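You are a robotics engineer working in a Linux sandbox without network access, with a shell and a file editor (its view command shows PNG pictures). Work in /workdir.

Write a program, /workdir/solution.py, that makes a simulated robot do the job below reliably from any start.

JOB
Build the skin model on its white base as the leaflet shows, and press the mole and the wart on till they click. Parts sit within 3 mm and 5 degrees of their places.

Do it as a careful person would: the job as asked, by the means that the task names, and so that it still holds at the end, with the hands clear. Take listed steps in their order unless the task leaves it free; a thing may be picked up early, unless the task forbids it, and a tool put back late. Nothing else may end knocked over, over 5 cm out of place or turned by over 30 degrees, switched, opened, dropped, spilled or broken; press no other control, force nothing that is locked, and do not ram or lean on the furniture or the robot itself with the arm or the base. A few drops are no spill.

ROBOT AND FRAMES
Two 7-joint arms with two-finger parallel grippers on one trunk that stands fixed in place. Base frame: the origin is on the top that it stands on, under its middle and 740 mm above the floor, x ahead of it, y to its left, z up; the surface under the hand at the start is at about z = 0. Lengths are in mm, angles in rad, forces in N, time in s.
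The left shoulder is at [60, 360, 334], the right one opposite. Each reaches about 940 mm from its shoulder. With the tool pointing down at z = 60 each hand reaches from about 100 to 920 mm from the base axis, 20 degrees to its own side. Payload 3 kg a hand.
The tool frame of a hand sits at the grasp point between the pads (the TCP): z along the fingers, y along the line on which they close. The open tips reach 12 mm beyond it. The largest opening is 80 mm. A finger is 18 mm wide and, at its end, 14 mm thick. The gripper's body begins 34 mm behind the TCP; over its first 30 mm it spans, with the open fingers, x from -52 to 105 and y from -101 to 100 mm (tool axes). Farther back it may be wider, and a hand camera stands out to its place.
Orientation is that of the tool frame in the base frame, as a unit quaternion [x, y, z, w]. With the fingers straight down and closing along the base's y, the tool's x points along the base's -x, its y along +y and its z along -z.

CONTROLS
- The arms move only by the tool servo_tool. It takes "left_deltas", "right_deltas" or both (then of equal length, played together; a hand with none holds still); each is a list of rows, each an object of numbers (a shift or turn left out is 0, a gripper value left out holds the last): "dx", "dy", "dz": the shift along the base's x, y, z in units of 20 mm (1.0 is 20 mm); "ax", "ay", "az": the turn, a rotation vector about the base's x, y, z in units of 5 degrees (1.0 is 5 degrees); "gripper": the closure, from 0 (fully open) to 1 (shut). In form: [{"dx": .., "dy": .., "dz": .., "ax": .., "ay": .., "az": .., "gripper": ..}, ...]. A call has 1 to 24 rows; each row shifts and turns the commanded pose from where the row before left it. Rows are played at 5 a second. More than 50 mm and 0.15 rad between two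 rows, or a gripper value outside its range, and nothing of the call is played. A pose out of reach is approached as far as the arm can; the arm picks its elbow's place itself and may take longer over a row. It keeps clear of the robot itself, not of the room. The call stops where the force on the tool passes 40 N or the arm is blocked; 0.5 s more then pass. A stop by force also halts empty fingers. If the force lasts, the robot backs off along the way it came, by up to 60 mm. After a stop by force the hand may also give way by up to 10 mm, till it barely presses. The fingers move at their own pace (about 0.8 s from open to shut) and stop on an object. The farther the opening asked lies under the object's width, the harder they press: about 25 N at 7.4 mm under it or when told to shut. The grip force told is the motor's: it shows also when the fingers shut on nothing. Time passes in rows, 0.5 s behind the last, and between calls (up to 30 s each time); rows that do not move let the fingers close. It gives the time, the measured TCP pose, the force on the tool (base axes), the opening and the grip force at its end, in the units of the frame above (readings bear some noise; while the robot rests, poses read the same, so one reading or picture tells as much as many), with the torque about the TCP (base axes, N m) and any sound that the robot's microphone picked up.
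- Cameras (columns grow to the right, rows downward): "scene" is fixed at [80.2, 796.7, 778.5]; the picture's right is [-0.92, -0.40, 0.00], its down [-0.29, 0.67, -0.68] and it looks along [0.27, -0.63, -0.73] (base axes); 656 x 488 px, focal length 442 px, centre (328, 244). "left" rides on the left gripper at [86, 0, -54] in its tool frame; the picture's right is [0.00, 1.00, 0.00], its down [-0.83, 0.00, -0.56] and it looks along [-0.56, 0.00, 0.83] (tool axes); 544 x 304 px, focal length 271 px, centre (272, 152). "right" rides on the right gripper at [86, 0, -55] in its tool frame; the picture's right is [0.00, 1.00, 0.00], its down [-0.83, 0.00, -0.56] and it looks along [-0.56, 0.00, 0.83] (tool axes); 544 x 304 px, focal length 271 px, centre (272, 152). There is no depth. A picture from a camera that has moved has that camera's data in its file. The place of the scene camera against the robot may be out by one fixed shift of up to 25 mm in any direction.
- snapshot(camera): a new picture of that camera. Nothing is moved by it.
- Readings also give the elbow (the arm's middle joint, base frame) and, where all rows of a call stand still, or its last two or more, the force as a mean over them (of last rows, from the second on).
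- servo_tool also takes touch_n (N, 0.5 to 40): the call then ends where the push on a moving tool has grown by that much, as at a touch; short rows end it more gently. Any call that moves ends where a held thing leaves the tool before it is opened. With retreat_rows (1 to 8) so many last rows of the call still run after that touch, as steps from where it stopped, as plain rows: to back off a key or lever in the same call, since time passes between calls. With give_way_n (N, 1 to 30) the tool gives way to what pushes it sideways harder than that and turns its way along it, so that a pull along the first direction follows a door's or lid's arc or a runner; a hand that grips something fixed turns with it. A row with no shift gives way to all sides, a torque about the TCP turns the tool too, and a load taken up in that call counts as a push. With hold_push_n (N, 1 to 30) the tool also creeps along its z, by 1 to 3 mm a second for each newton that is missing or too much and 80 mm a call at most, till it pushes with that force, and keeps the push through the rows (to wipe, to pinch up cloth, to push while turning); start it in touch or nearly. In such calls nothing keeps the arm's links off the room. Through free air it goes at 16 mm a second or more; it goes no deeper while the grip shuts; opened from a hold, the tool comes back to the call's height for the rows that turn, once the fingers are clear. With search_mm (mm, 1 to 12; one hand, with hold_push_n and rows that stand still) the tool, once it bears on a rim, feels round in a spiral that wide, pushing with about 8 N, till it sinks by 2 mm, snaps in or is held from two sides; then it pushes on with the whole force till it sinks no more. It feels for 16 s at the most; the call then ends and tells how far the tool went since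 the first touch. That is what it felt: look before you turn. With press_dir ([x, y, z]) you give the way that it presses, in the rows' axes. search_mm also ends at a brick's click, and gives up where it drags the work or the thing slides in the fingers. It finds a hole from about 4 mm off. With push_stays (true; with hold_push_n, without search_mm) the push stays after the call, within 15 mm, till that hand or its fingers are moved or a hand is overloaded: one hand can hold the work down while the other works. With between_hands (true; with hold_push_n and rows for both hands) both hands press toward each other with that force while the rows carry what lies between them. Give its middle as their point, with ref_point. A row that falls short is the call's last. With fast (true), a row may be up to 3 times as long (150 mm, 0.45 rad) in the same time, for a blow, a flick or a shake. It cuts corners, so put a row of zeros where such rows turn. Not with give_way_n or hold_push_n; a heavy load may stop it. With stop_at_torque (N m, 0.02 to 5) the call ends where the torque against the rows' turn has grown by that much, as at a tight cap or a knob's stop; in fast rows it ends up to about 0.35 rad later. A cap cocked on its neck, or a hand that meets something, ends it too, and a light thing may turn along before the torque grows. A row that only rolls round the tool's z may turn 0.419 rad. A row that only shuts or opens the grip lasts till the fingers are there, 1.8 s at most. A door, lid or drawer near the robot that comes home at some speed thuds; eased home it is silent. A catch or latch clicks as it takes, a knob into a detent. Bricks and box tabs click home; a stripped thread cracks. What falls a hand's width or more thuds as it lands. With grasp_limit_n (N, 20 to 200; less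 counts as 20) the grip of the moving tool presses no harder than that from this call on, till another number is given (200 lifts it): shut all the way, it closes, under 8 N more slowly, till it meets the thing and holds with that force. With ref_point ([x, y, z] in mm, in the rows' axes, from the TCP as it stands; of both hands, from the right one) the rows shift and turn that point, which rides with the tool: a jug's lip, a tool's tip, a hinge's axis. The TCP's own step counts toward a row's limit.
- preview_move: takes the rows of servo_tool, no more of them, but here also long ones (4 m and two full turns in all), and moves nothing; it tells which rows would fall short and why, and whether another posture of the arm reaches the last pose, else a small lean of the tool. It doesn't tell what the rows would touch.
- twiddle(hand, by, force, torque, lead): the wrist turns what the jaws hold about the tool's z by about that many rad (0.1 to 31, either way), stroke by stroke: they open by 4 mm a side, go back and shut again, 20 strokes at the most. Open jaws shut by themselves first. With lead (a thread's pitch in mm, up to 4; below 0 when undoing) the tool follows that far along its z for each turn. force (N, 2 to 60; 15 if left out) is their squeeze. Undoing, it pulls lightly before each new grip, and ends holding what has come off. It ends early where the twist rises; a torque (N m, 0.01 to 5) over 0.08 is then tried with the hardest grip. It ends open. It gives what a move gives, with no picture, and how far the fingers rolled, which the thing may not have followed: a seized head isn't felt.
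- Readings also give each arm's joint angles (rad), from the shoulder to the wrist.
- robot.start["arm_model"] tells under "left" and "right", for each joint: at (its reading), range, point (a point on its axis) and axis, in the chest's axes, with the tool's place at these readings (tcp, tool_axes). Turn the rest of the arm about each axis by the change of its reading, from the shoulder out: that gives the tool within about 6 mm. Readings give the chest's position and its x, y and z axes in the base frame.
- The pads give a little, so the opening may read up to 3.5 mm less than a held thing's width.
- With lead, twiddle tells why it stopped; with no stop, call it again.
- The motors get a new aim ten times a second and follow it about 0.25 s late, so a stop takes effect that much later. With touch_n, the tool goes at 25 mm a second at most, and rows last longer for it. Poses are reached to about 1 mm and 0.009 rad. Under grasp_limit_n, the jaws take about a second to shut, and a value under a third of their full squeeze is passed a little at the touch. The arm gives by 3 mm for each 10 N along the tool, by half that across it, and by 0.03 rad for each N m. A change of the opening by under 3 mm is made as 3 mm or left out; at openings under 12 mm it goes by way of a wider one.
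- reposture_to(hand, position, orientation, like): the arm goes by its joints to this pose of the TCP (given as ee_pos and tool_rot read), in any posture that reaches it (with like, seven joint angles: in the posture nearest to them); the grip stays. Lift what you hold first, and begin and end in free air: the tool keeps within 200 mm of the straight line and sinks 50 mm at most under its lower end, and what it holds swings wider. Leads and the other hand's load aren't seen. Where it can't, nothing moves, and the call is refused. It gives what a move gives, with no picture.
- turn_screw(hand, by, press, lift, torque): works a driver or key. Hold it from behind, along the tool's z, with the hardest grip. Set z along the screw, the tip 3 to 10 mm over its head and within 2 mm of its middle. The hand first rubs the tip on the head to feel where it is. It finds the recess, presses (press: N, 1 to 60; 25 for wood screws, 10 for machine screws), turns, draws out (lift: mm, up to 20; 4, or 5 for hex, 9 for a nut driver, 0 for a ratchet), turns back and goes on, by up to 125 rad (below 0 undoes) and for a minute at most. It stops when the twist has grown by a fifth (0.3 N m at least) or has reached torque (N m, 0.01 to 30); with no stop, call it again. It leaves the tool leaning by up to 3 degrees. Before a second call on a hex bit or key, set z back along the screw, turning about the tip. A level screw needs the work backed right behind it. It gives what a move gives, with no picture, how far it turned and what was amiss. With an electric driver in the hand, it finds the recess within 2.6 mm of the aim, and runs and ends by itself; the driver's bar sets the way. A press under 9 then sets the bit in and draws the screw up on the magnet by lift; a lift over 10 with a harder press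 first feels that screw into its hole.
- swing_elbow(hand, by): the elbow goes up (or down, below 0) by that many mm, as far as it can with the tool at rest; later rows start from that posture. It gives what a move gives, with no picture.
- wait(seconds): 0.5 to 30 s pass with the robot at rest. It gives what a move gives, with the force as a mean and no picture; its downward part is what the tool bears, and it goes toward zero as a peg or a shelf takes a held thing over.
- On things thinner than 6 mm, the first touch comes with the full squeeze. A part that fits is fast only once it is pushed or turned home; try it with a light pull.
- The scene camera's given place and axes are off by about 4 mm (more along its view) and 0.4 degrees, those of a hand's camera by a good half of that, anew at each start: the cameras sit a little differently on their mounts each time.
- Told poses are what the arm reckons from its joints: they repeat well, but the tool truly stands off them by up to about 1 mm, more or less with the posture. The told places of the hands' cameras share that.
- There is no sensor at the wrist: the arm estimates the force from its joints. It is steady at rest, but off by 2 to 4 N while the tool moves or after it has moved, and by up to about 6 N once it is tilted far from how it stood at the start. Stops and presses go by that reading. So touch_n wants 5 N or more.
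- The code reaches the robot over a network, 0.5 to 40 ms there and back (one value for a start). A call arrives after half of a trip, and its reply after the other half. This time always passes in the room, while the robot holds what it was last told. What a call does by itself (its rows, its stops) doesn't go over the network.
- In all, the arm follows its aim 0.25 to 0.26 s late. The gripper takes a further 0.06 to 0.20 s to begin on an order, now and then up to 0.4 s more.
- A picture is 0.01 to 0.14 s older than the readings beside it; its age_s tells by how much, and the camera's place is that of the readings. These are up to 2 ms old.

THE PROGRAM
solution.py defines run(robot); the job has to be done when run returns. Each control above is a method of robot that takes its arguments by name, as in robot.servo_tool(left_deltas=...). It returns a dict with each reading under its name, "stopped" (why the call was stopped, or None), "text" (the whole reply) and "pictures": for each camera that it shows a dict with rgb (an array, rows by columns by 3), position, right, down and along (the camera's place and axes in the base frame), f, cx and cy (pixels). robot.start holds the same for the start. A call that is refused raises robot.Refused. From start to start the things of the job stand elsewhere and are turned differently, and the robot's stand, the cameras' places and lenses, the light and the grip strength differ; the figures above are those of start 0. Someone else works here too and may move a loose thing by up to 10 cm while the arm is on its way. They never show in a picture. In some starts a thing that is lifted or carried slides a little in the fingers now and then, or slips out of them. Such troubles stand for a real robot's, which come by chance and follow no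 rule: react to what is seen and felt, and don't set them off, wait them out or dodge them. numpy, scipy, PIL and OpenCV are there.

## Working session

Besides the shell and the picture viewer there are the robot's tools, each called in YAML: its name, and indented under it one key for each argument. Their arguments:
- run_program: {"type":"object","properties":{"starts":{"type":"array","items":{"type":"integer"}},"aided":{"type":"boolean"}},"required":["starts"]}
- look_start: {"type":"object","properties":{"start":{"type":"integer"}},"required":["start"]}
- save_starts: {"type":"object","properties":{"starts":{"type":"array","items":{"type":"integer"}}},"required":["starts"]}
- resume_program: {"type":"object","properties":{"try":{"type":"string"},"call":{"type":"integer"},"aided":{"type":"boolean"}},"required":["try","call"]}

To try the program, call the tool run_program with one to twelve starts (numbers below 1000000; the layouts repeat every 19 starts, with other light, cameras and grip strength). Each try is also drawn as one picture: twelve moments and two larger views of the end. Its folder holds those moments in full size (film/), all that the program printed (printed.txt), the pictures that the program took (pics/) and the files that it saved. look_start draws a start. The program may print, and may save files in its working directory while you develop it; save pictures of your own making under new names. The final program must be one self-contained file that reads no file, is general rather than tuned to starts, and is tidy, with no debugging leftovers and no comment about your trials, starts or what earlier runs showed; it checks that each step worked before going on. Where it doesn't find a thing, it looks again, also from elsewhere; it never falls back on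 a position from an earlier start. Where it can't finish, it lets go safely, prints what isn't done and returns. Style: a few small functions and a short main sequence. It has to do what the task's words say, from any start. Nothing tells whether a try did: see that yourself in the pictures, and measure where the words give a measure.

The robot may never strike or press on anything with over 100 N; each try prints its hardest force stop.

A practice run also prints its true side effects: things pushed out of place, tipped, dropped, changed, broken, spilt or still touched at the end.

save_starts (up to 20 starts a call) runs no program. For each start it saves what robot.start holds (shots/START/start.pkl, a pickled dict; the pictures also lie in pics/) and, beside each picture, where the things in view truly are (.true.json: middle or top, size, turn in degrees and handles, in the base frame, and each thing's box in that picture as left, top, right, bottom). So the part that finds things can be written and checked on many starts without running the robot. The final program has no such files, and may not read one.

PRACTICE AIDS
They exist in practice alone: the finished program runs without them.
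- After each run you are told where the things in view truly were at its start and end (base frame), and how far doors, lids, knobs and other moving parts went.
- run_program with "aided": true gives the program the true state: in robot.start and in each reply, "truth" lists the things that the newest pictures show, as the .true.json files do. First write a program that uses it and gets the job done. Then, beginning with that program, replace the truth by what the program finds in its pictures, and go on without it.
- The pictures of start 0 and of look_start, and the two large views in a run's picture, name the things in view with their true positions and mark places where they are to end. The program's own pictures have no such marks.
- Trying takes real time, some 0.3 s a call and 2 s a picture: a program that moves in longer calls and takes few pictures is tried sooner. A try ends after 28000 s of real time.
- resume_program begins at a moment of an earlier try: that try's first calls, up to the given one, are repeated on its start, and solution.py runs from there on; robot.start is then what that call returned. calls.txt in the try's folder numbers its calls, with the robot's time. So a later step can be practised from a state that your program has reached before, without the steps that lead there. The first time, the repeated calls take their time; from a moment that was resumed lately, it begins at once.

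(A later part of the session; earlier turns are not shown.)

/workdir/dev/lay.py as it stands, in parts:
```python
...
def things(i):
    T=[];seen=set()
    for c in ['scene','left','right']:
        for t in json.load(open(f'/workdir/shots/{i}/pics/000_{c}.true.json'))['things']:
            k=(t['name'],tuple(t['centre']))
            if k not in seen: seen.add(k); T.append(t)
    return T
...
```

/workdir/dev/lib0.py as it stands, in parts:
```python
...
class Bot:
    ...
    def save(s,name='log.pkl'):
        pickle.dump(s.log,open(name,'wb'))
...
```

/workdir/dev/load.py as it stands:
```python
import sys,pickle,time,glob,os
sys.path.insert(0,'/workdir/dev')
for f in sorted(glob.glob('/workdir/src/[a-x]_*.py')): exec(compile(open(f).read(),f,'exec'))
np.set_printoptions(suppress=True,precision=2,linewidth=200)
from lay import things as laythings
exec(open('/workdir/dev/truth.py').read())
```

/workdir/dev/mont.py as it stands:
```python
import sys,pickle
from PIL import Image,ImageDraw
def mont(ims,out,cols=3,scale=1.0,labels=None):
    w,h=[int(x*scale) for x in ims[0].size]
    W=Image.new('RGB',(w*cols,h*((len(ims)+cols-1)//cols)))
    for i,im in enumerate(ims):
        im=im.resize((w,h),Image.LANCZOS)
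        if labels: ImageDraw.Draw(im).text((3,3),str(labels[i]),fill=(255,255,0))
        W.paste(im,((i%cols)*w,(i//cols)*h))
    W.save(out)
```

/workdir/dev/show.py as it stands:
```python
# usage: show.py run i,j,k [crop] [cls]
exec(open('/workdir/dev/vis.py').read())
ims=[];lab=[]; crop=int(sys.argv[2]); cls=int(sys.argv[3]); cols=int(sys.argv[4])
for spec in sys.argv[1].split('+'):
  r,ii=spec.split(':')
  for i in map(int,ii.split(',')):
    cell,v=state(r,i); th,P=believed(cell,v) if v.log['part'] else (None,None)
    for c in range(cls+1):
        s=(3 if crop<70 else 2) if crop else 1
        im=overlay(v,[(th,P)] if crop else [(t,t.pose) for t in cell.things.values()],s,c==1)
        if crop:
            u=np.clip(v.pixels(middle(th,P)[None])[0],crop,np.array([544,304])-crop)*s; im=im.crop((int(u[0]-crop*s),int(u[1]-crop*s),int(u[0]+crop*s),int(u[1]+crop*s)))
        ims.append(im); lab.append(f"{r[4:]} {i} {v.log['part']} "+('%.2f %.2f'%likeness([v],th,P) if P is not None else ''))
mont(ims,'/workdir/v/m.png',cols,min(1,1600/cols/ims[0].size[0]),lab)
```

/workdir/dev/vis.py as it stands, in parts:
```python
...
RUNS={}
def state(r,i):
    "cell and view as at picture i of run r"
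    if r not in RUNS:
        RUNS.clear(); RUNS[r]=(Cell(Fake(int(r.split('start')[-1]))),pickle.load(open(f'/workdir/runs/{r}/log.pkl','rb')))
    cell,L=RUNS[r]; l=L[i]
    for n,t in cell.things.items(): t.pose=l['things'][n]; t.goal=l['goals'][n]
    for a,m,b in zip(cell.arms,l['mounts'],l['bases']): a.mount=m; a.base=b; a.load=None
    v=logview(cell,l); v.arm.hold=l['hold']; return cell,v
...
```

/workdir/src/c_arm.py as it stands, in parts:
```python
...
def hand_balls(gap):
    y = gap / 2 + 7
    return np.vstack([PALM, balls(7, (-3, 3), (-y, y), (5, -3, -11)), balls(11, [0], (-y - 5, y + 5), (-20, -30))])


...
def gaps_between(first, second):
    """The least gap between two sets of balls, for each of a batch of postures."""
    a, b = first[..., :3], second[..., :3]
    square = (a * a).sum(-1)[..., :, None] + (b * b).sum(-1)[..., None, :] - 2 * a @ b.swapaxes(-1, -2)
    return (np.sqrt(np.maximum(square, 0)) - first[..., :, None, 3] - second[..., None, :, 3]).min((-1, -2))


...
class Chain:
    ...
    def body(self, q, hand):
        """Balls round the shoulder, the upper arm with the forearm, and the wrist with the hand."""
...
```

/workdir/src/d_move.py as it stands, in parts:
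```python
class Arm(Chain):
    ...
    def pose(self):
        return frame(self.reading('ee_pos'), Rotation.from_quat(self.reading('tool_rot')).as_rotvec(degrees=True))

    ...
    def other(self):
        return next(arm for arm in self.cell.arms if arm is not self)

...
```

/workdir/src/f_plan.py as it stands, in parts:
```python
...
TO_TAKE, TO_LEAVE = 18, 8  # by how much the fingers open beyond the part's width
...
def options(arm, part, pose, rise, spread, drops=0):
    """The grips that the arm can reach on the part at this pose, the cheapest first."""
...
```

run_program:
  starts: [9,10,11,13,14,15,16,17]
  aided: true

```text
start 9: the program ran to its end; ended at 1347 s after 943 calls; force stops 0; side effects: none; picture: runs/021_start9/film.png
truly, at the start (base frame, mm): fat layer middle [467.0, 120.0, 15.0], turned 93.0 degrees; dermis layer middle [195.0, -505.0, 22.0], turned 139.0 degrees; outer skin layer middle [135.0, -62.0, 7.0], turned 72.0 degrees; hair follicle middle [388.0, -342.0, 17.0], turned -88.0 degrees; hair follicle middle [531.0, -67.0, 17.0], turned 93.0 degrees; sweat gland middle [478.0, -253.0, 17.0], turned 108.0 degrees; model artery middle [323.0, -524.0, 20.0], turned -82.0 degrees; model vein middle [329.0, -569.0, 20.0], turned -82.0 degrees; model hair middle [342.0, -620.0, 56.0], turned -22.0 degrees; model hair middle [348.0, -664.0, 56.0], turned -22.0 degrees; model mole middle [486.0, -63.0, 8.0], turned -141.0 degrees; model wart middle [551.0, -554.0, 8.0], turned -14.0 degrees; model parts rest middle [331.0, -590.0, 16.0], turned -82.0 degrees; leaflet middle [692.0, -225.0, 133.0], turned -88.0 degrees; skin model base middle [276.0, -250.0, 58.0], turned -90.0 degrees
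truly, at the end (base frame, mm): fat layer middle [284.0, -251.0, 33.0], turned -90.0 degrees; dermis layer middle [284.0, -250.0, 70.0], turned -90.0 degrees; outer skin layer middle [284.0, -250.0, 99.0], turned -90.0 degrees; hair follicle middle [270.0, -210.0, 75.0], turned -90.0 degrees; hair follicle middle [269.0, -290.0, 75.0], turned -90.0 degrees; sweat gland middle [270.0, -250.0, 75.0], turned -90.0 degrees; model hair middle [271.0, -218.0, 114.0], turned -89.0 degrees; model hair middle [272.0, -298.0, 114.0], turned -96.0 degrees; model mole middle [294.0, -183.0, 115.0], turned -36.0 degrees; model wart middle [294.0, -319.0, 115.0], turned 1.0 degrees
Once more, as the left arm stopped: stopped in row 4 (left hand): the held thing left the tool; the commanded pose is now the measured one.
Once more, as the skin does not go in.
Once more, as the right hair has moved.
Once more, as the right hair has moved.
Once more, as the right hair has moved.
Once more, as the right hair has moved.
Once more, as the right hair has moved.
Once more, as the right hair has moved.
Once more, as the wart has moved.
Once more, as the wart has moved.

start 10: the program ran to its end; ended at 887 s after 612 calls; force stops 0; side effects: none; picture: runs/021_start10/film.png
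truly, at the start (base frame, mm): fat layer middle [284.0, 212.0, 15.0], turned 154.0 degrees; dermis layer middle [290.0, -243.0, 22.0], turned -180.0 degrees; outer skin layer middle [433.0, 167.0, 7.0], turned 81.0 degrees; hair follicle middle [296.0, 87.0, 17.0], turned -151.0 degrees; hair follicle middle [441.0, 293.0, 17.0], turned 133.0 degrees; sweat gland middle [359.0, -85.0, 17.0], turned -110.0 degrees; model artery middle [264.0, -333.0, 20.0], turned -64.0 degrees; model vein middle [284.0, -373.0, 20.0], turned -64.0 degrees; model hair middle [313.0, -418.0, 56.0], turned -4.0 degrees; model hair middle [333.0, -458.0, 56.0], turned -4.0 degrees; model mole middle [484.0, 397.0, 8.0], turned -159.0 degrees; leaflet middle [624.0, -128.0, 133.0], turned -101.0 degrees; model parts rest middle [293.0, -392.0, 16.0], turned -64.0 degrees; skin model base middle [226.0, -50.0, 58.0], turned -90.0 degrees
truly, at the end (base frame, mm): fat layer middle [234.0, -51.0, 33.0], turned -90.0 degrees; dermis layer middle [234.0, -51.0, 70.0], turned -90.0 degrees; outer skin layer middle [433.0, 167.0, 7.0], turned 81.0 degrees; hair follicle middle [296.0, 87.0, 17.0], turned -151.0 degrees; hair follicle middle [479.0, 160.0, 10.0], turned 57.0 degrees; sweat gland middle [359.0, -85.0, 17.0], turned -110.0 degrees; model hair middle [313.0, -418.0, 56.0], turned -4.0 degrees; model hair middle [333.0, -458.0, 56.0], turned -4.0 degrees; model mole middle [484.0, 397.0, 8.0], turned -159.0 degrees; leaflet middle [624.0, -128.0, 133.0], turned -101.0 degrees; skin model base middle [226.0, -50.0, 58.0], turned -90.0 degrees
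Once more, as the left arm stopped: stopped in row 5 (left hand): the held thing left the tool; the commanded pose is now the measured one.
Once more, as the left follicle has moved.
Once more, as the left arm stopped: stopped (left hand): the held thing left the tool; the commanded pose is now the measured one.
Once more, as the fingers missed the left follicle.
Once more, as the left follicle has moved.
Once more, as the left follicle has moved.
Once more, as the left follicle has moved.
Once more, as the fingers missed the left follicle.
Once more, as the fingers missed the left follicle.
Once more, as the left follicle has moved.
Stopped, as the left follicle could not be put in its place. Not done: left follicle, gland, right follicle, skin, left hair, right hair, mole, wart.

start 11: the program ran to its end; ended at 1087 s after 736 calls; force stops 0; side effects: none; picture: runs/021_start11/film.png
truly, at the start (base frame, mm): fat layer middle [264.0, 336.0, 15.0], turned 52.0 degrees; dermis layer middle [274.0, -172.0, 22.0], turned 14.0 degrees; outer skin layer middle [385.0, 312.0, 7.0], turned 92.0 degrees; hair follicle middle [383.0, -32.0, 17.0], turned 155.0 degrees; hair follicle middle [245.0, 205.0, 17.0], turned -10.0 degrees; sweat gland middle [393.0, 59.0, 17.0], turned -70.0 degrees; model artery middle [301.0, -301.0, 20.0], turned -53.0 degrees; model vein middle [328.0, -337.0, 20.0], turned -53.0 degrees; model hair middle [365.0, -376.0, 56.0], turned 7.0 degrees; model hair middle [391.0, -411.0, 56.0], turned 7.0 degrees; model mole middle [280.0, 461.0, 8.0], turned -5.0 degrees; model wart middle [176.0, -325.0, 8.0], turned 43.0 degrees; leaflet middle [576.0, 45.0, 133.0], turned -86.0 degrees; model wipes tub middle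 [749.0, -550.0, 70.0], turned -102.0 degrees; model parts rest middle [341.0, -354.0, 16.0], turned -53.0 degrees
truly, at the end (base frame, mm): fat layer middle [283.0, 50.0, 33.0], turned -90.0 degrees; model wart middle [176.0, -325.0, 8.0], turned 43.0 degrees; model parts rest middle [341.0, -354.0, 16.0], turned -53.0 degrees; skin model base middle [276.0, 50.0, 58.0], turned -90.0 degrees
Once more, as the left arm falls short.
Once more, as the left arm falls short.
Once more, as the left arm falls short.
Once more, as the left arm falls short.
Once more, as the left arm falls short.
Once more, as the left arm falls short.
Once more, as the left arm falls short.
Once more, as the left arm falls short.
Once more, as the left arm falls short.
Stopped, as the wart could not be put in its place. Not done: wart.

start 13: the program ran to its end; ended at 477 s after 375 calls; force stops 0; side effects: none; picture: runs/021_start13/film.png
truly, at the start (base frame, mm): fat layer middle [226.0, 235.0, 15.0], turned -18.0 degrees; dermis layer middle [217.0, -425.0, 22.0], turned -148.0 degrees; outer skin layer middle [292.0, 496.0, 7.0], turned -149.0 degrees; hair follicle middle [284.0, -208.0, 17.0], turned 110.0 degrees; hair follicle middle [278.0, 344.0, 17.0], turned -53.0 degrees; sweat gland middle [480.0, 3.0, 17.0], turned 142.0 degrees; model artery middle [387.0, -320.0, 20.0], turned -104.0 degrees; model vein middle [377.0, -364.0, 20.0], turned -104.0 degrees; model hair middle [370.0, -417.0, 56.0], turned -44.0 degrees; model hair middle [359.0, -460.0, 56.0], turned -44.0 degrees; model mole middle [375.0, 16.0, 8.0], turned -18.0 degrees; model wart middle [401.0, -267.0, 8.0], turned 7.0 degrees; leaflet middle [660.0, -35.0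, 133.0], turned -86.0 degrees; model parts rest middle [372.0, -385.0, 16.0], turned -104.0 degrees; skin model base middle [276.0, -50.0, 58.0], turned -90.0 degrees; model wipes tub middle [749.0, -650.0, 70.0], turned -102.0 degrees
truly, at the end (base frame, mm): fat layer middle [284.0, -51.0, 33.0], turned -90.0 degrees; dermis layer middle [217.0, -425.0, 22.0], turned -148.0 degrees; outer skin layer middle [292.0, 496.0, 7.0], turned -149.0 degrees; hair follicle middle [284.0, -208.0, 17.0], turned 110.0 degrees; hair follicle middle [278.0, 344.0, 17.0], turned -53.0 degrees; sweat gland middle [480.0, 3.0, 17.0], turned 142.0 degrees; model artery middle [284.0, -31.0, 48.0], turned -90.0 degrees; model vein middle [283.0, -71.0, 48.0], turned 90.0 degrees; model hair middle [370.0, -417.0, 56.0], turned -44.0 degrees; model hair middle [359.0, -460.0, 56.0], turned -44.0 degrees; model mole middle [375.0, 16.0, 8.0], turned -18.0 degrees; model wart middle [401.0, -267.0, 8.0], turned 7.0 degrees; model parts rest middle [372.0, -385.0, 16.0], turned -104.0 degrees; skin model base middle [276.0, -50.0, 58.0], turned -90.0 degrees
Once more, as the left arm falls short.
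Once more, as the left arm falls short.
Once more, as the left arm falls short.
Once more, as the left arm stopped: stopped in row 1 (right hand): the arm was blocked; the commanded pose is now the measured one.
Once more, as the left arm falls short.
Once more, as the left arm falls short.
Once more, as the left arm falls short.
Once more, as the left arm falls short.
Once more, as the left arm falls short.
Stopped, as the dermis could not be put in its place. Not done: dermis, left follicle, gland, right follicle, skin, left hair, right hair, mole, wart.

start 14: the program ran to its end; ended at 899 s after 618 calls; force stops 1, the hardest at 40 N; side effects: none; picture: runs/021_start14/film.png
truly, at the start (base frame, mm): fat layer middle [169.0, 197.0, 15.0], turned 60.0 degrees; dermis layer middle [232.0, -340.0, 22.0], turned -76.0 degrees; outer skin layer middle [420.0, 283.0, 7.0], turned 92.0 degrees; hair follicle middle [406.0, -212.0, 17.0], turned -99.0 degrees; hair follicle middle [529.0, 366.0, 17.0], turned -156.0 degrees; sweat gland middle [500.0, -115.0, 17.0], turned 117.0 degrees; model artery middle [509.0, -212.0, 20.0], turned -56.0 degrees; model vein middle [535.0, -249.0, 20.0], turned -56.0 degrees; model hair middle [570.0, -290.0, 56.0], turned 5.0 degrees; model hair middle [595.0, -326.0, 56.0], turned 5.0 degrees; model mole middle [499.0, 209.0, 8.0], turned -145.0 degrees; model wart middle [328.0, -502.0, 8.0], turned -112.0 degrees; model parts rest middle [547.0, -267.0, 16.0], turned -56.0 degrees; leaflet middle [659.0, 76.0, 133.0], turned -93.0 degrees; model wipes tub middle [749.0, -650.0, 70.0], turned -102.0 degrees; skin model base middle [276.0, -50.0, 58.0], turned -90.0 degrees
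truly, at the end (base frame, mm): fat layer middle [284.0, -49.0, 33.0], turned -90.0 degrees; dermis layer middle [284.0, -50.0, 70.0], turned -90.0 degrees; outer skin layer middle [284.0, -49.0, 99.0], turned -90.0 degrees; hair follicle middle [271.0, -89.0, 75.0], turned -92.0 degrees; sweat gland middle [271.0, -50.0, 75.0], turned -89.0 degrees; model hair middle [534.0, -177.0, 3.0], turned -147.0 degrees; model hair middle [595.0, -325.0, 56.0], turned 5.0 degrees; model mole middle [499.0, 209.0, 8.0], turned -145.0 degrees; model wart middle [328.0, -502.0, 8.0], turned -112.0 degrees; skin model base middle [276.0, -50.0, 58.0], turned -90.0 degrees
Once more, as the fat has moved.
Once more, as the right arm stopped: stopped in row 5 (right hand): the held thing left the tool; the commanded pose is now the measured one.
Once more, as the right arm stopped: stopped (right hand): the held thing left the tool; the commanded pose is now the measured one.
Stopped, as the left hair is not to be found. Not done: left hair, right hair, mole, wart.

start 15: the program ran to its end; ended at 863 s after 576 calls; force stops 0; side effects: none; picture: runs/021_start15/film.png
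truly, at the start (base frame, mm): fat layer middle [185.0, 641.0, 15.0], turned 49.0 degrees; dermis layer middle [231.0, 37.0, 22.0], turned -24.0 degrees; outer skin layer middle [444.0, 213.0, 7.0], turned 1.0 degrees; hair follicle middle [378.0, 90.0, 17.0], turned 14.0 degrees; hair follicle middle [482.0, 428.0, 17.0], turned -48.0 degrees; sweat gland middle [365.0, 434.0, 17.0], turned 154.0 degrees; model artery middle [421.0, -10.0, 20.0], turned -56.0 degrees; model vein middle [446.0, -47.0, 20.0], turned -56.0 degrees; model hair middle [481.0, -87.0, 56.0], turned 4.0 degrees; model hair middle [506.0, -124.0, 56.0], turned 4.0 degrees; model mole middle [344.0, 618.0, 8.0], turned -5.0 degrees; model wart middle [315.0, -112.0, 8.0], turned -46.0 degrees; model parts rest middle [458.0, -65.0, 16.0], turned -56.0 degrees; leaflet middle [683.0, 290.0, 133.0], turned -84.0 degrees; model wipes tub middle [749.0, -350.0, 70.0], turned -102.0 degrees; skin model base middle [276.0, 250.0, 58.0], turned -90.0 degrees
truly, at the end (base frame, mm): fat layer middle [284.0, 251.0, 33.0], turned -89.0 degrees; dermis layer middle [285.0, 251.0, 70.0], turned -90.0 degrees; outer skin layer middle [284.0, 251.0, 99.0], turned -90.0 degrees; model hair middle [273.0, 203.0, 114.0], turned -89.0 degrees; model hair middle [272.0, 283.0, 114.0], turned -88.0 degrees; model mole middle [294.0, 318.0, 115.0], turned -35.0 degrees; model wart middle [294.0, 182.0, 115.0], turned -106.0 degrees
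Once more, as the left hair has moved.

start 16: the program ran to its end; ended at 1559 s after 1054 calls; force stops 0; side effects: none; picture: runs/021_start16/film.png
truly, at the start (base frame, mm): fat layer middle [400.0, 607.0, 15.0], turned 105.0 degrees; dermis layer middle [142.0, 62.0, 22.0], turned -125.0 degrees; outer skin layer middle [35.0, 553.0, 7.0], turned -111.0 degrees; hair follicle middle [123.0, -181.0, 17.0], turned -114.0 degrees; hair follicle middle [273.0, 538.0, 17.0], turned 32.0 degrees; sweat gland middle [371.0, 400.0, 17.0], turned 74.0 degrees; model artery middle [330.0, 65.0, 20.0], turned -86.0 degrees; model vein middle [333.0, 20.0, 20.0], turned -86.0 degrees; model hair middle [344.0, -33.0, 56.0], turned -25.0 degrees; model hair middle [347.0, -76.0, 56.0], turned -25.0 degrees; model mole middle [326.0, 604.0, 8.0], turned -22.0 degrees; model wart middle [315.0, 181.0, 8.0], turned -154.0 degrees; skin model base middle [226.0, 300.0, 58.0], turned -90.0 degrees; leaflet middle [621.0, 297.0, 133.0], turned -79.0 degrees; model parts rest middle [335.0, -1.0, 16.0], turned -86.0 degrees
truly, at the end (base frame, mm): fat layer middle [234.0, 300.0, 33.0], turned -90.0 degrees; dermis layer middle [234.0, 299.0, 70.0], turned -90.0 degrees; outer skin layer middle [233.0, 299.0, 99.0], turned -90.0 degrees; model hair middle [344.0, -33.0, 56.0], turned -25.0 degrees; model hair middle [347.0, -76.0, 56.0], turned -25.0 degrees; model mole middle [326.0, 604.0, 8.0], turned -22.0 degrees; model wart middle [315.0, 181.0, 8.0], turned -154.0 degrees; model parts rest middle [335.0, -1.0, 16.0], turned -86.0 degrees; skin model base middle [226.0, 299.0, 58.0], turned -90.0 degrees; leaflet middle [621.0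, 297.0, 133.0], turned -79.0 degrees
Once more, as no way to bring the artery to its place.
Once more, as no way to bring the artery to its place.
Once more, as the skin has moved.
Once more, as the skin has moved.
Once more, as the skin has moved.
Once more, as the skin has moved.
Once more, as the skin does not go in.
Once more, as the left hair has moved.
Once more, as the left hair has moved.
Once more, as the left hair has moved.
Once more, as the left hair has moved.
Once more, as the left hair has moved.
Once more, as the left hair has moved.
Once more, as the left hair has moved.
Once more, as the left hair has moved.
Once more, as the left hair has moved.
Stopped, as the left hair could not be put in its place. Not done: left hair, right hair, mole, wart.

start 17: the program ran to its end; ended at 975 s after 653 calls; force stops 0; side effects: none; picture: runs/021_start17/film.png
truly, at the start (base frame, mm): fat layer middle [136.0, 681.0, 15.0], turned 49.0 degrees; dermis layer middle [262.0, 13.0, 22.0], turned -107.0 degrees; outer skin layer middle [343.0, 462.0, 7.0], turned -156.0 degrees; hair follicle middle [413.0, 185.0, 17.0], turned 140.0 degrees; hair follicle middle [469.0, 442.0, 17.0], turned -92.0 degrees; sweat gland middle [272.0, 607.0, 17.0], turned 72.0 degrees; model artery middle [387.0, -55.0, 20.0], turned -83.0 degrees; model vein middle [393.0, -99.0, 20.0], turned -83.0 degrees; model hair middle [405.0, -151.0, 56.0], turned -23.0 degrees; model hair middle [411.0, -195.0, 56.0], turned -23.0 degrees; model mole middle [572.0, 587.0, 8.0], turned -100.0 degrees; model wart middle [503.0, -66.0, 8.0], turned 68.0 degrees; skin model base middle [276.0, 250.0, 58.0], turned -90.0 degrees; leaflet middle [650.0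, 246.0, 133.0], turned -87.0 degrees; model parts rest middle [395.0, -120.0, 16.0], turned -83.0 degrees
truly, at the end (base frame, mm): fat layer middle [284.0, 250.0, 33.0], turned -90.0 degrees; dermis layer middle [284.0, 251.0, 70.0], turned -90.0 degrees; outer skin layer middle [284.0, 251.0, 99.0], turned -90.0 degrees; hair follicle middle [270.0, 291.0, 75.0], turned -90.0 degrees; hair follicle middle [270.0, 211.0, 75.0], turned -90.0 degrees; sweat gland middle [270.0, 250.0, 75.0], turned -89.0 degrees; model hair middle [272.0, 283.0, 114.0], turned -89.0 degrees; model hair middle [273.0, 203.0, 114.0], turned -88.0 degrees; model mole middle [294.0, 318.0, 115.0], turned -114.0 degrees; model wart middle [294.0, 182.0, 115.0], turned 130.0 degrees
```

```bash
cd /workdir && sed -n '/DONE vein/,$p' runs/021_start13/dbg.txt | cut -c1-210 | head -24; echo; sed -n '/DONE mole/,$p' runs/021_start11/dbg.txt | cut -c1-170 | head -12; echo; sed -n '/DONE right follicle/,$p' runs/021_start16/dbg.txt | cut -c1-150 | grep -v "^.\{14,18\}stop sink"| head -52
```

```text
 340 #58 c226 DONE vein
 343 #58 c228 refused reposture_to it found no way there; nothing moved
 347 #59 c234 refused reposture_to it found no way there; nothing moved
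 352 #60 c240 inspect dermis True 0.75 [ 217.  -424.4    0. ] err [ 0.   0.6  0.  -0.8] tilt 0/0
 352 #60 c240 choose dermis left 3.8 [-20.   0.  34.] [ 0.  0. -1.] 
 354 #60 c241 refused reposture_to it found no way there; nothing moved
 359 #60 c246 TROUBLE in pick the left arm falls short
 359 #60 c246 refused reposture_to it found no way there; nothing moved
 363 #60 c251 refused reposture_to it found no way there; nothing moved
 373 #62 c262 inspect dermis True 0.84 [ 217.4 -424.7    0. ] err [ 0.4  0.3  0.  -0.8] tilt 0/0
 373 #62 c262 choose dermis left 3.7 [-20.   0.  34.] [ 0.  0. -1.] 
 375 #62 c263 refused reposture_to it found no way there; nothing moved
 380 #62 c268 refused reposture_to it found no way there; nothing moved
 384 #62 c272 TROUBLE in pick the left arm falls short
 386 #62 c273 refused reposture_to it found no way there; nothing moved
 389 #63 c279 refused reposture_to it found no way there; nothing moved
 394 #64 c285 inspect dermis True 0.66 [ 217.  -424.7    0. ] err [ 0.   0.3  0.  -0.8] tilt 0/0
 394 #64 c285 choose dermis left 3.9 [-20.   0.  34.] [ 0.  0. -1.] 
 396 #64 c286 refused reposture_to it found no way there; nothing moved
 397 #64 c288 TROUBLE in pick the left arm falls short
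 397 #64 c288 refused reposture_to it found no way there; nothing moved
 406 #66 c298 inspect dermis True 0.82 [ 217.5 -424.5    0. ] err [ 0.5  0.5  0.  -0.7] tilt 0/0
 406 #66 c298 choose dermis left 3.7 [-20.   0.  34.] [ 0.  0. -1.] 
 408 #66 c299 refused reposture_to it found no way there; nothing moved

 877 #140 c565 DONE mole
 879 #140 c566 refused reposture_to it found no way there; nothing moved
 886 #141 c572 refused reposture_to it found no way there; nothing moved
 890 #141 c577 refused reposture_to it found no way there; nothing moved
 894 #142 c583 inspect wart True 0.87 [ 175.5 -324.5    0. ] err [-0.5  0.5  0.   0. ] tilt 0/0
 894 #142 c583 choose wart left 6.0 [ 0.  0. 20.] [-0.5 -0.3 -0.8] 
 902 #143 c587   confirm err [-1.1  0.2  0.   0. ] tilt 0/0
 905 #143 c589 TROUBLE in pick the left arm falls short
 906 #143 c590 refused reposture_to it found no way there; nothing moved
 910 #144 c596 refused reposture_to it found no way there; nothing moved
 915 #144 c601 refused reposture_to it found no way there; nothing moved
 918 #145 c607 inspect wart True 0.87 [ 175.8 -324.7    0. ] err [-0.2  0.3  0.   0. ] tilt 0/0

 974 #140 c610 DONE right follicle
 989 #142 c619 inspect skin True 0.78 [ 35. 551.   0.] err [-0.  -2.   0.   0.2] tilt 0/0
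 989 #142 c619 choose skin left 9.7 [ 0.  0. 20.] [ 0.5  0.  -0.8] RELAY [400. 300.  -0.]
1000 #143 c623   confirm err [1.3 2.  0.  0.2] tilt 0/0
1002 #144 c625   confirm err [ 1.1  1.6  0.  -0.7] tilt 0/0
1006 #145 c629 TROUBLE in confirm the skin has moved
1010 #145 c631 TROUBLE in pick the skin has moved
1012 #147 c635 inspect skin True 0.87 [ 35.6 553.5   0. ] err [0.6 0.5 0.  0.3] tilt 0/0
1012 #147 c635 choose skin left 9.3 [ 0.  0. 20.] [ 0.5  0.  -0.8] RELAY [400. 300.  -0.]
1021 #148 c638   confirm err [1.6 1.9 0.  0.3] tilt 0/0
1023 #149 c640   confirm err [ 1.1  1.6  0.  -0.8] tilt 0/0
1028 #150 c645 TROUBLE in confirm the skin has moved
1031 #150 c647 TROUBLE in pick the skin has moved
1034 #152 c651 inspect skin True 0.87 [ 35.6 553.7   0. ] err [0.6 0.7 0.  0.3] tilt 0/0
1034 #152 c651 choose skin left 9.3 [ 0.  0. 20.] [ 0.5  0.  -0.8] RELAY [400. 300.  -0.]
1043 #153 c654   confirm err [1.6 2.  0.  0.3] tilt 0/0
1045 #154 c656   confirm err [ 1.4  1.8  0.  -0.7] tilt 0/0
1050 #155 c661 TROUBLE in confirm the skin has moved
1054 #155 c663 TROUBLE in pick the skin has moved
1056 #157 c667 inspect skin True 0.87 [ 35.6 553.4   0. ] err [0.6 0.4 0.  0.2] tilt 0/0
1056 #157 c667 choose skin left 9.2 [ 0.  0. 20.] [ 0.5  0.  -0.8] RELAY [400. 300.  -0.]
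1065 #158 c670   confirm err [1.4 2.3 0.  0.3] tilt 0/0
1067 #159 c672   confirm err [ 1.   1.8  0.  -0.7] tilt 0/0
1073 #160 c678 TROUBLE in confirm the skin has moved
1076 #160 c680 TROUBLE in pick the skin has moved
1081 #162 c685 inspect skin True 0.86 [ 35.6 553.5   0. ] err [0.6 0.5 0.  0.4] tilt 0/0
1081 #162 c685 choose skin left 9.6 [ 0.  0. 20.] [ 0.6 -0.  -0.8] RELAY [400. 350.  -0.]
1093 #163 c689   confirm err [-0.9 -0.7  0.   0.2] tilt 0/0
1094 #164 c691   confirm err [-1.  -1.3  0.   0.2] tilt 0/0
1100 #165 c697   confirm err [-1.2 -1.3  0.   0.1] tilt 0/0
1112 #167 c705   hold err [-1.4 -1.   0.3  0. ] tilt 0/0 gap 49.4 slid [ 0.1  0.2 -0. ] [-0.   0.1  0. ]
1122 #167 c711   lower True 0.3 [-1.8 -0.7  2.1]
1142 #169 c725 inspect skin True 0.79 [401.1 349.7   0. ] err [ 0.1 -1.3  0.   0.5] tilt 0/0
1142 #169 c725 choose skin right 5.3 [20.  0. 20.] [-0.2  0.  -1. ] 
1150 #170 c728   confirm err [3.6 2.6 0.  0.5] tilt 0/0
1152 #171 c730   confirm err [4.  3.1 0.  0.5] tilt 0/0
1158 #172 c736   confirm err [5.  4.1 0.  0.6] tilt 0/0
1166 #174 c743   hold err [-0.5  5.6  0.   0.5] tilt 0/0 gap 49.4 slid [0.1 0.6 0.3] [-0.   0.1 -0. ]
1173 #174 c748   lower False 23.5 [1.3 0.1 1.9]
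1174 #175 c751   hold err [-0.4  5.2 -0.1  0.5] tilt 0/0 gap 49.4 slid [0.1 0.4 0.5] [0.  0.1 0. ]
1180 #175 c754   lower False 23.2 [1.2 1.1 1.4]
1182 #176 c757   hold err [-1.   5.1 -0.6  0.5] tilt 1/0 gap 49.4 slid [0.2 0.2 0.3] [-0.   0.1 -0. ]
1188 #176 c762   lower False 23.3 [0.9 0.3 1.1]
1190 #177 c765   hold err [-0.9  5.5  0.1  0.5] tilt 0/0 gap 49.4 slid [0.2 0.1 0.4] [-0.   0.2 -0. ]
1196 #177 c769   lower False 23.2 [0.8 0.7 1.9]
1197 #178 c772   hold err [-0.6  5.2 -0.5  0.3] tilt 1/0 gap 49.4 slid [ 0.3 -0.2  0.4] [-0.   0.4 -0. ]
1203 #178 c776   lower False 23.2 [0.9 0.7 3.3]
1205 #179 c779   hold err [-0.5  5.5  0.3  0.3] tilt 1/0 gap 49.4 slid [ 0.2 -0.1  0.1] [-0.   0.3 -0. ]
1211 #179 c783   lower False 23.0 [0.8 1.6 3.1]
1213 #180 c786   hold err [-0.8  5.8 -0.2 -0.1] tilt 0/0 gap 49.4 slid [ 0.2 -0.1  0.3] [0.  0.2 0. ]
1220 #180 c791   lower False 22.9 [0.7 0.8 1.7]
1222 #181 c794   hold err [-0.3  5.7 -0.5  0.3] tilt 1/0 gap 49.4 slid [ 0.2 -0.   0.1] [0.  0.4 0. ]
```

```bash
cd /workdir && export OMP_NUM_THREADS=1 && grep -h "gauge\|survey base" runs/021_start*/dbg.txt | cut -c1-140 | grep gauge; grep -n -B6 -m2 "TROUBLE in confirm the left hair" runs/021_start16/dbg.txt | cut -c1-140; cat > dev/t8.py <<'E'
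exec(open('/workdir/dev/vis.py').read())
def gaps(arm,q):
    sh,li,wr=arm.body(q[None],hand_balls(60)); o=arm.other.body(arm.other.parked[None],hand_balls(80))
    return {n+'-'+m:round(float(gaps_between(x,y)[0])) for n,x in(('links',li),('wrist',wr[:,:3]),('hand',wr[:,3:])) for m,y in (('stand',arm.other.stand),('sh',o[0][0]),('li',o[1][0]))}
for r,ii,name in (('021_start13',(59,60,61,62),'dermis'),('021_start11',(141,142,143),'wart')):
    cell,v=state(r,ii[0]); L=RUNS[r][1]
    for i in ii: l=L[i]; arm=cell.arms[l['hand']=='right']; print(i,l['hand'],l['q'],l['pose'][:3,3],gaps(arm,l['q']))
    cell,v=state(r,ii[-1]); p=cell.things[name]
    for arm in cell.arms:
        for o in options(arm,p,p.pose,25,TO_TAKE)[:2]: print(arm.side,'%.1f'%o.cost,o.grip.pose[:3,3],o.posture,gaps(arm,o.posture))
E
python dev/t8.py; python dev/show.py 021_start16:144,145,170,172+021_start16:$(grep -m1 "TROUBLE in confirm the left hair" runs/021_start16/dbg.txt | sed 's/.*#\([0-9]*\) .*/\1/')+021_start9:$(grep -m1 "TROUBLE in confirm the right hair" runs/021_start9/dbg.txt | sed 's/.*#\([0-9]*\) .*/\1/'),$(grep -m1 "TROUBLE in confirm the wart" runs/021_start9/dbg.txt | sed 's/.*#\([0-9]*\) .*/\1/')+021_start15:$(grep -m1 "TROUBLE in confirm the left hair" runs/021_start15/dbg.txt | sed 's/.*#\([0-9]*\) .*/\1/') 150 0 4
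```

```text
 153 #31 c97 gauge left err [ 0.2  0.1 -0.1 -0. ] tilt 0/0 mount [-0.5  1.7  1.2] [-0.1 -0.1  0.1]
 153 #31 c97 gauge right err [ 0.2 -0.4 -0.1 -0.1] tilt 0/0 mount [-0.8  3.3  2.6] [-0.1 -0.3  0. ]
 150 #31 c101 gauge left err [-0.1  0.   0.  -0.1] tilt 0/0 mount [ 1.8  1.  -2.5] [ 0.   0.  -0.1]
 150 #31 c101 gauge right err [ 0.1 -0.2  0.   0.2] tilt 0/0 mount [-1.1  1.3  0.3] [-0.1 -0.1 -0. ]
 153 #31 c104 gauge left err [-0.1  0.6  0.1 -0.3] tilt 0/0 mount [ 2.2  1.4 -0.9] [ 0.1 -0.1  0.2]
 153 #31 c104 gauge right err [0.2 0.4 0.1 0. ] tilt 0/0 mount [-0.7  0.1  0.2] [-0.1  0.1  0. ]
 108 #21 c69 gauge left err [ 0.1  0.5 -0.1 -0.1] tilt 0/0 mount [ 2.   3.3 -2.5] [-0.2  0.  -0.1]
 108 #21 c69 gauge right err [ 0.   0.3 -0.   0.1] tilt 0/0 mount [ 3.6  0.8 -0.8] [-0.1 -0.1 -0.2]
 103 #21 c67 gauge left err [ 0.2 -0.   0.3  0.2] tilt 0/0 mount [1.1 1.9 2.5] [-0.  -0.1 -0.1]
 103 #21 c67 gauge right err [-0.1  0.   0.1  0.5] tilt 0/0 mount [-2.4  0.7 -1.8] [-0.  -0.1 -0.3]
 160 #31 c106 gauge left err [-0.1 -0.9 -0.3 -0.1] tilt 0/0 mount [ 0.6 -3.6 -3.2] [-0.5 -0.  -0.1]
 160 #31 c106 gauge right err [-0.1 -0.7 -0.2  0.5] tilt 0/0 mount [-1.7  0.   0.2] [ 0.  -0.1 -0.3]
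 140 #31 c99 gauge left err [-0.1  0.   0.1 -0.1] tilt 0/0 mount [ 0.2  0.7 -0.1] [-0.  -0.1 -0.2]
 140 #31 c99 gauge right err [-0.1  0.7  0.2  0.2] tilt 0/0 mount [-0.1  1.2 -1.8] [ 0.2  0.2 -0.4]
 158 #31 c105 gauge left err [ 0.3  0.1 -0.1  0.1] tilt 0/0 mount [ 0.1  1.5 -1.2] [ 0.  -0.1 -0.1]
 158 #31 c105 gauge right err [-0.8 -0.5 -0.1 -0.3] tilt 0/0 mount [ 0.1 -1.1  1.7] [-0.1  0.   0.1]
233-1372 #200 c915   lower True 1.2 [1.9 7.4 7.1]
234-1382 #202 c922 inspect skin True 0.74 [233.7 298.   91.7] err [ 0.6 -0.9 -0.3  0.7] tilt 0/1 off goal [-0.3 -1.3 -0. ] [-0.5 -0.2  0.2]
235-1382 #202 c922 DONE skin
236-1395 #204 c930 inspect left hair True 0.68 [337.9 -29.3   7. ] err [-0.3  0.9 -1.  -0.9] tilt 2/0
237-1395 #204 c930 choose left hair right 7.7 [ 0.  0. 48.] [-0.1 -0.7 -0.7] 
238-1406 #205 c937   confirm err [ 0.5 -1.4 -1.  -0.5] tilt 2/0
239:1407 #206 c939 TROUBLE in confirm the left hair has moved
240-1409 #206 c940 TROUBLE in pick the left hair has moved
241-1414 #208 c944 inspect left hair True 0.65 [338.3 -30.5   7.7] err [-0.5 -0.1 -0.2 -0. ] tilt 2/1
242-1414 #208 c944 choose left hair right 8.0 [ 0.  0. 48.] [-0.1 -0.7 -0.7] 
243-1421 #209 c948   confirm err [ 0.6 -1.1 -0.2  0.4] tilt 2/1
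244-1422 #210 c950   confirm err [ 0.5  0.7 -0.2  0.1] tilt 2/1
245:1430 #211 c956 TROUBLE in confirm the left hair has moved
59 left [ 1.17  1.11  0.33  0.76 -0.3   1.3  -1.43] [ 266.5 -410.3  170. ] {'links-stand': 95, 'links-sh': 92, 'links-li': 180, 'wrist-stand': 61, 'wrist-sh': 88, 'wrist-li': 160, 'hand-stand': 75, 'hand-sh': 81, 'hand-li': 170}
60 left [ 0.99  0.99  0.56  1.07 -0.5   1.21 -0.78] [ 251.8 -386.7  170.7] {'links-stand': 123, 'links-sh': 117, 'links-li': 201, 'wrist-stand': 63, 'wrist-sh': 93, 'wrist-li': 162, 'hand-stand': 24, 'hand-sh': 70, 'hand-li': 154}
61 left [ 0.91  1.18  0.88  0.89 -0.82  1.36 -1.08] [ 262.4 -400.6  171. ] {'links-stand': 119, 'links-sh': 118, 'links-li': 206, 'wrist-stand': 74, 'wrist-sh': 102, 'wrist-li': 173, 'hand-stand': 58, 'hand-sh': 78, 'hand-li': 165}
62 left [ 1.19  0.71  0.09  1.55  0.21  0.73 -1.02] [ 263.6 -349.4  152.4] {'links-stand': 162, 'links-sh': 147, 'links-li': 233, 'wrist-stand': 94, 'wrist-sh': 112, 'wrist-li': 203, 'hand-stand': 40, 'hand-sh': 112, 'hand-li': 213}
left 1.6 [-20.   0.  34.] [ 1.35  1.12  0.    0.86 -0.    1.16 -1.25] {'links-stand': 64, 'links-sh': 55, 'links-li': 159, 'wrist-stand': 19, 'wrist-sh': 48, 'wrist-li': 142, 'hand-stand': 10, 'hand-sh': 49, 'hand-li': 148}
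left 1.7 [-20.   0.  42.] [ 1.35  1.11  0.    0.86 -0.    1.17 -1.25] {'links-stand': 65, 'links-sh': 56, 'links-li': 158, 'wrist-stand': 19, 'wrist-sh': 48, 'wrist-li': 139, 'hand-stand': 11, 'hand-sh': 48, 'hand-li': 146}
141 left [ 0.95  0.66  0.46  1.68 -0.36  0.88 -0.97] [ 211.2 -300.3  146.5] {'links-stand': 165, 'links-sh': 156, 'links-li': 239, 'wrist-stand': 73, 'wrist-sh': 80, 'wrist-li': 175, 'hand-stand': 24, 'hand-sh': 59, 'hand-li': 132}
142 left [ 0.77  0.93  0.8   1.44 -0.7   1.07 -1.86] [ 214.1 -343.4  146.3] {'links-stand': 151, 'links-sh': 144, 'links-li': 233, 'wrist-stand': 60, 'wrist-sh': 83, 'wrist-li': 167, 'hand-stand': 20, 'hand-sh': 49, 'hand-li': 124}
143 left [ 0.58  0.92  0.78  1.76 -0.04  0.59 -1.48] [ 201.8 -309.6   91.6] {'links-stand': 221, 'links-sh': 207, 'links-li': 312, 'wrist-stand': 135, 'wrist-sh': 152, 'wrist-li': 267, 'hand-stand': 36, 'hand-sh': 152, 'hand-li': 262}
left 3.3 [ 0.  0. 20.] [ 0.6   0.91  0.77  1.76 -0.01  0.58 -1.49] {'links-stand': 219, 'links-sh': 205, 'links-li': 310, 'wrist-stand': 134, 'wrist-sh': 150, 'wrist-li': 266, 'hand-stand': 36, 'hand-sh': 152, 'hand-li': 262}
left 3.8 [ 0.  0. 17.] [ 0.6   0.92  0.76  1.76 -0.01  0.58 -1.49] {'links-stand': 219, 'links-sh': 205, 'links-li': 310, 'wrist-stand': 134, 'wrist-sh': 151, 'wrist-li': 268, 'hand-stand': 35, 'hand-sh': 153, 'hand-li': 264}
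right 4.3 [ 3.46  2.   18.  ] [ 0.42  0.19  0.02  2.78 -0.08  1.13 -0.01] {'links-stand': 441, 'links-sh': 414, 'links-li': 510, 'wrist-stand': 436, 'wrist-sh': 418, 'wrist-li': 534, 'hand-stand': 462, 'hand-sh': 489, 'hand-li': 617}
right 4.3 [ 4.  0. 18.] [ 0.14  0.18 -0.02  2.79  0.11  1.13  0.02] {'links-stand': 523, 'links-sh': 495, 'links-li': 548, 'wrist-stand': 529, 'wrist-sh': 513, 'wrist-li': 627, 'hand-stand': 514, 'hand-sh': 543, 'hand-li': 670}
```

```bash
cd /workdir && grep -n "blocked" runs/021_start13/dbg.txt | cut -c1-300; ls runs/021_start13/film; python -c "
from PIL import Image
import glob
f=sorted(glob.glob('runs/021_start13/film/*'))
ims=[Image.open(x).convert('RGB').resize((656,488)) for x in f if 'scene' in x or True][8:12]
m=Image.new('RGB',(1312,976))
for i,im in enumerate(ims): m.paste(im,(656*(i%2),488*(i//2)))
m.save('v/a.png')"
```

```text
70: 416 #66 c308 stop go stopped in row 1 (right hand): the arm was blocked; the commanded pose is now the measured one [(array([ 229.1, -410.8,  141.3]), array([-0.2, -0.6, -0.4]))]
71: 416 #66 c308 TROUBLE in pick the left arm stopped: stopped in row 1 (right hand): the arm was blocked; the commanded pose is now the measured one
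00_0s.png
01_25s.png
02_49s.png
03_68s.png
04_97s.png
05_124s.png
06_172s.png
07_218s.png
08_273s.png
09_323s.png
10_401s.png
11_477s.png
```

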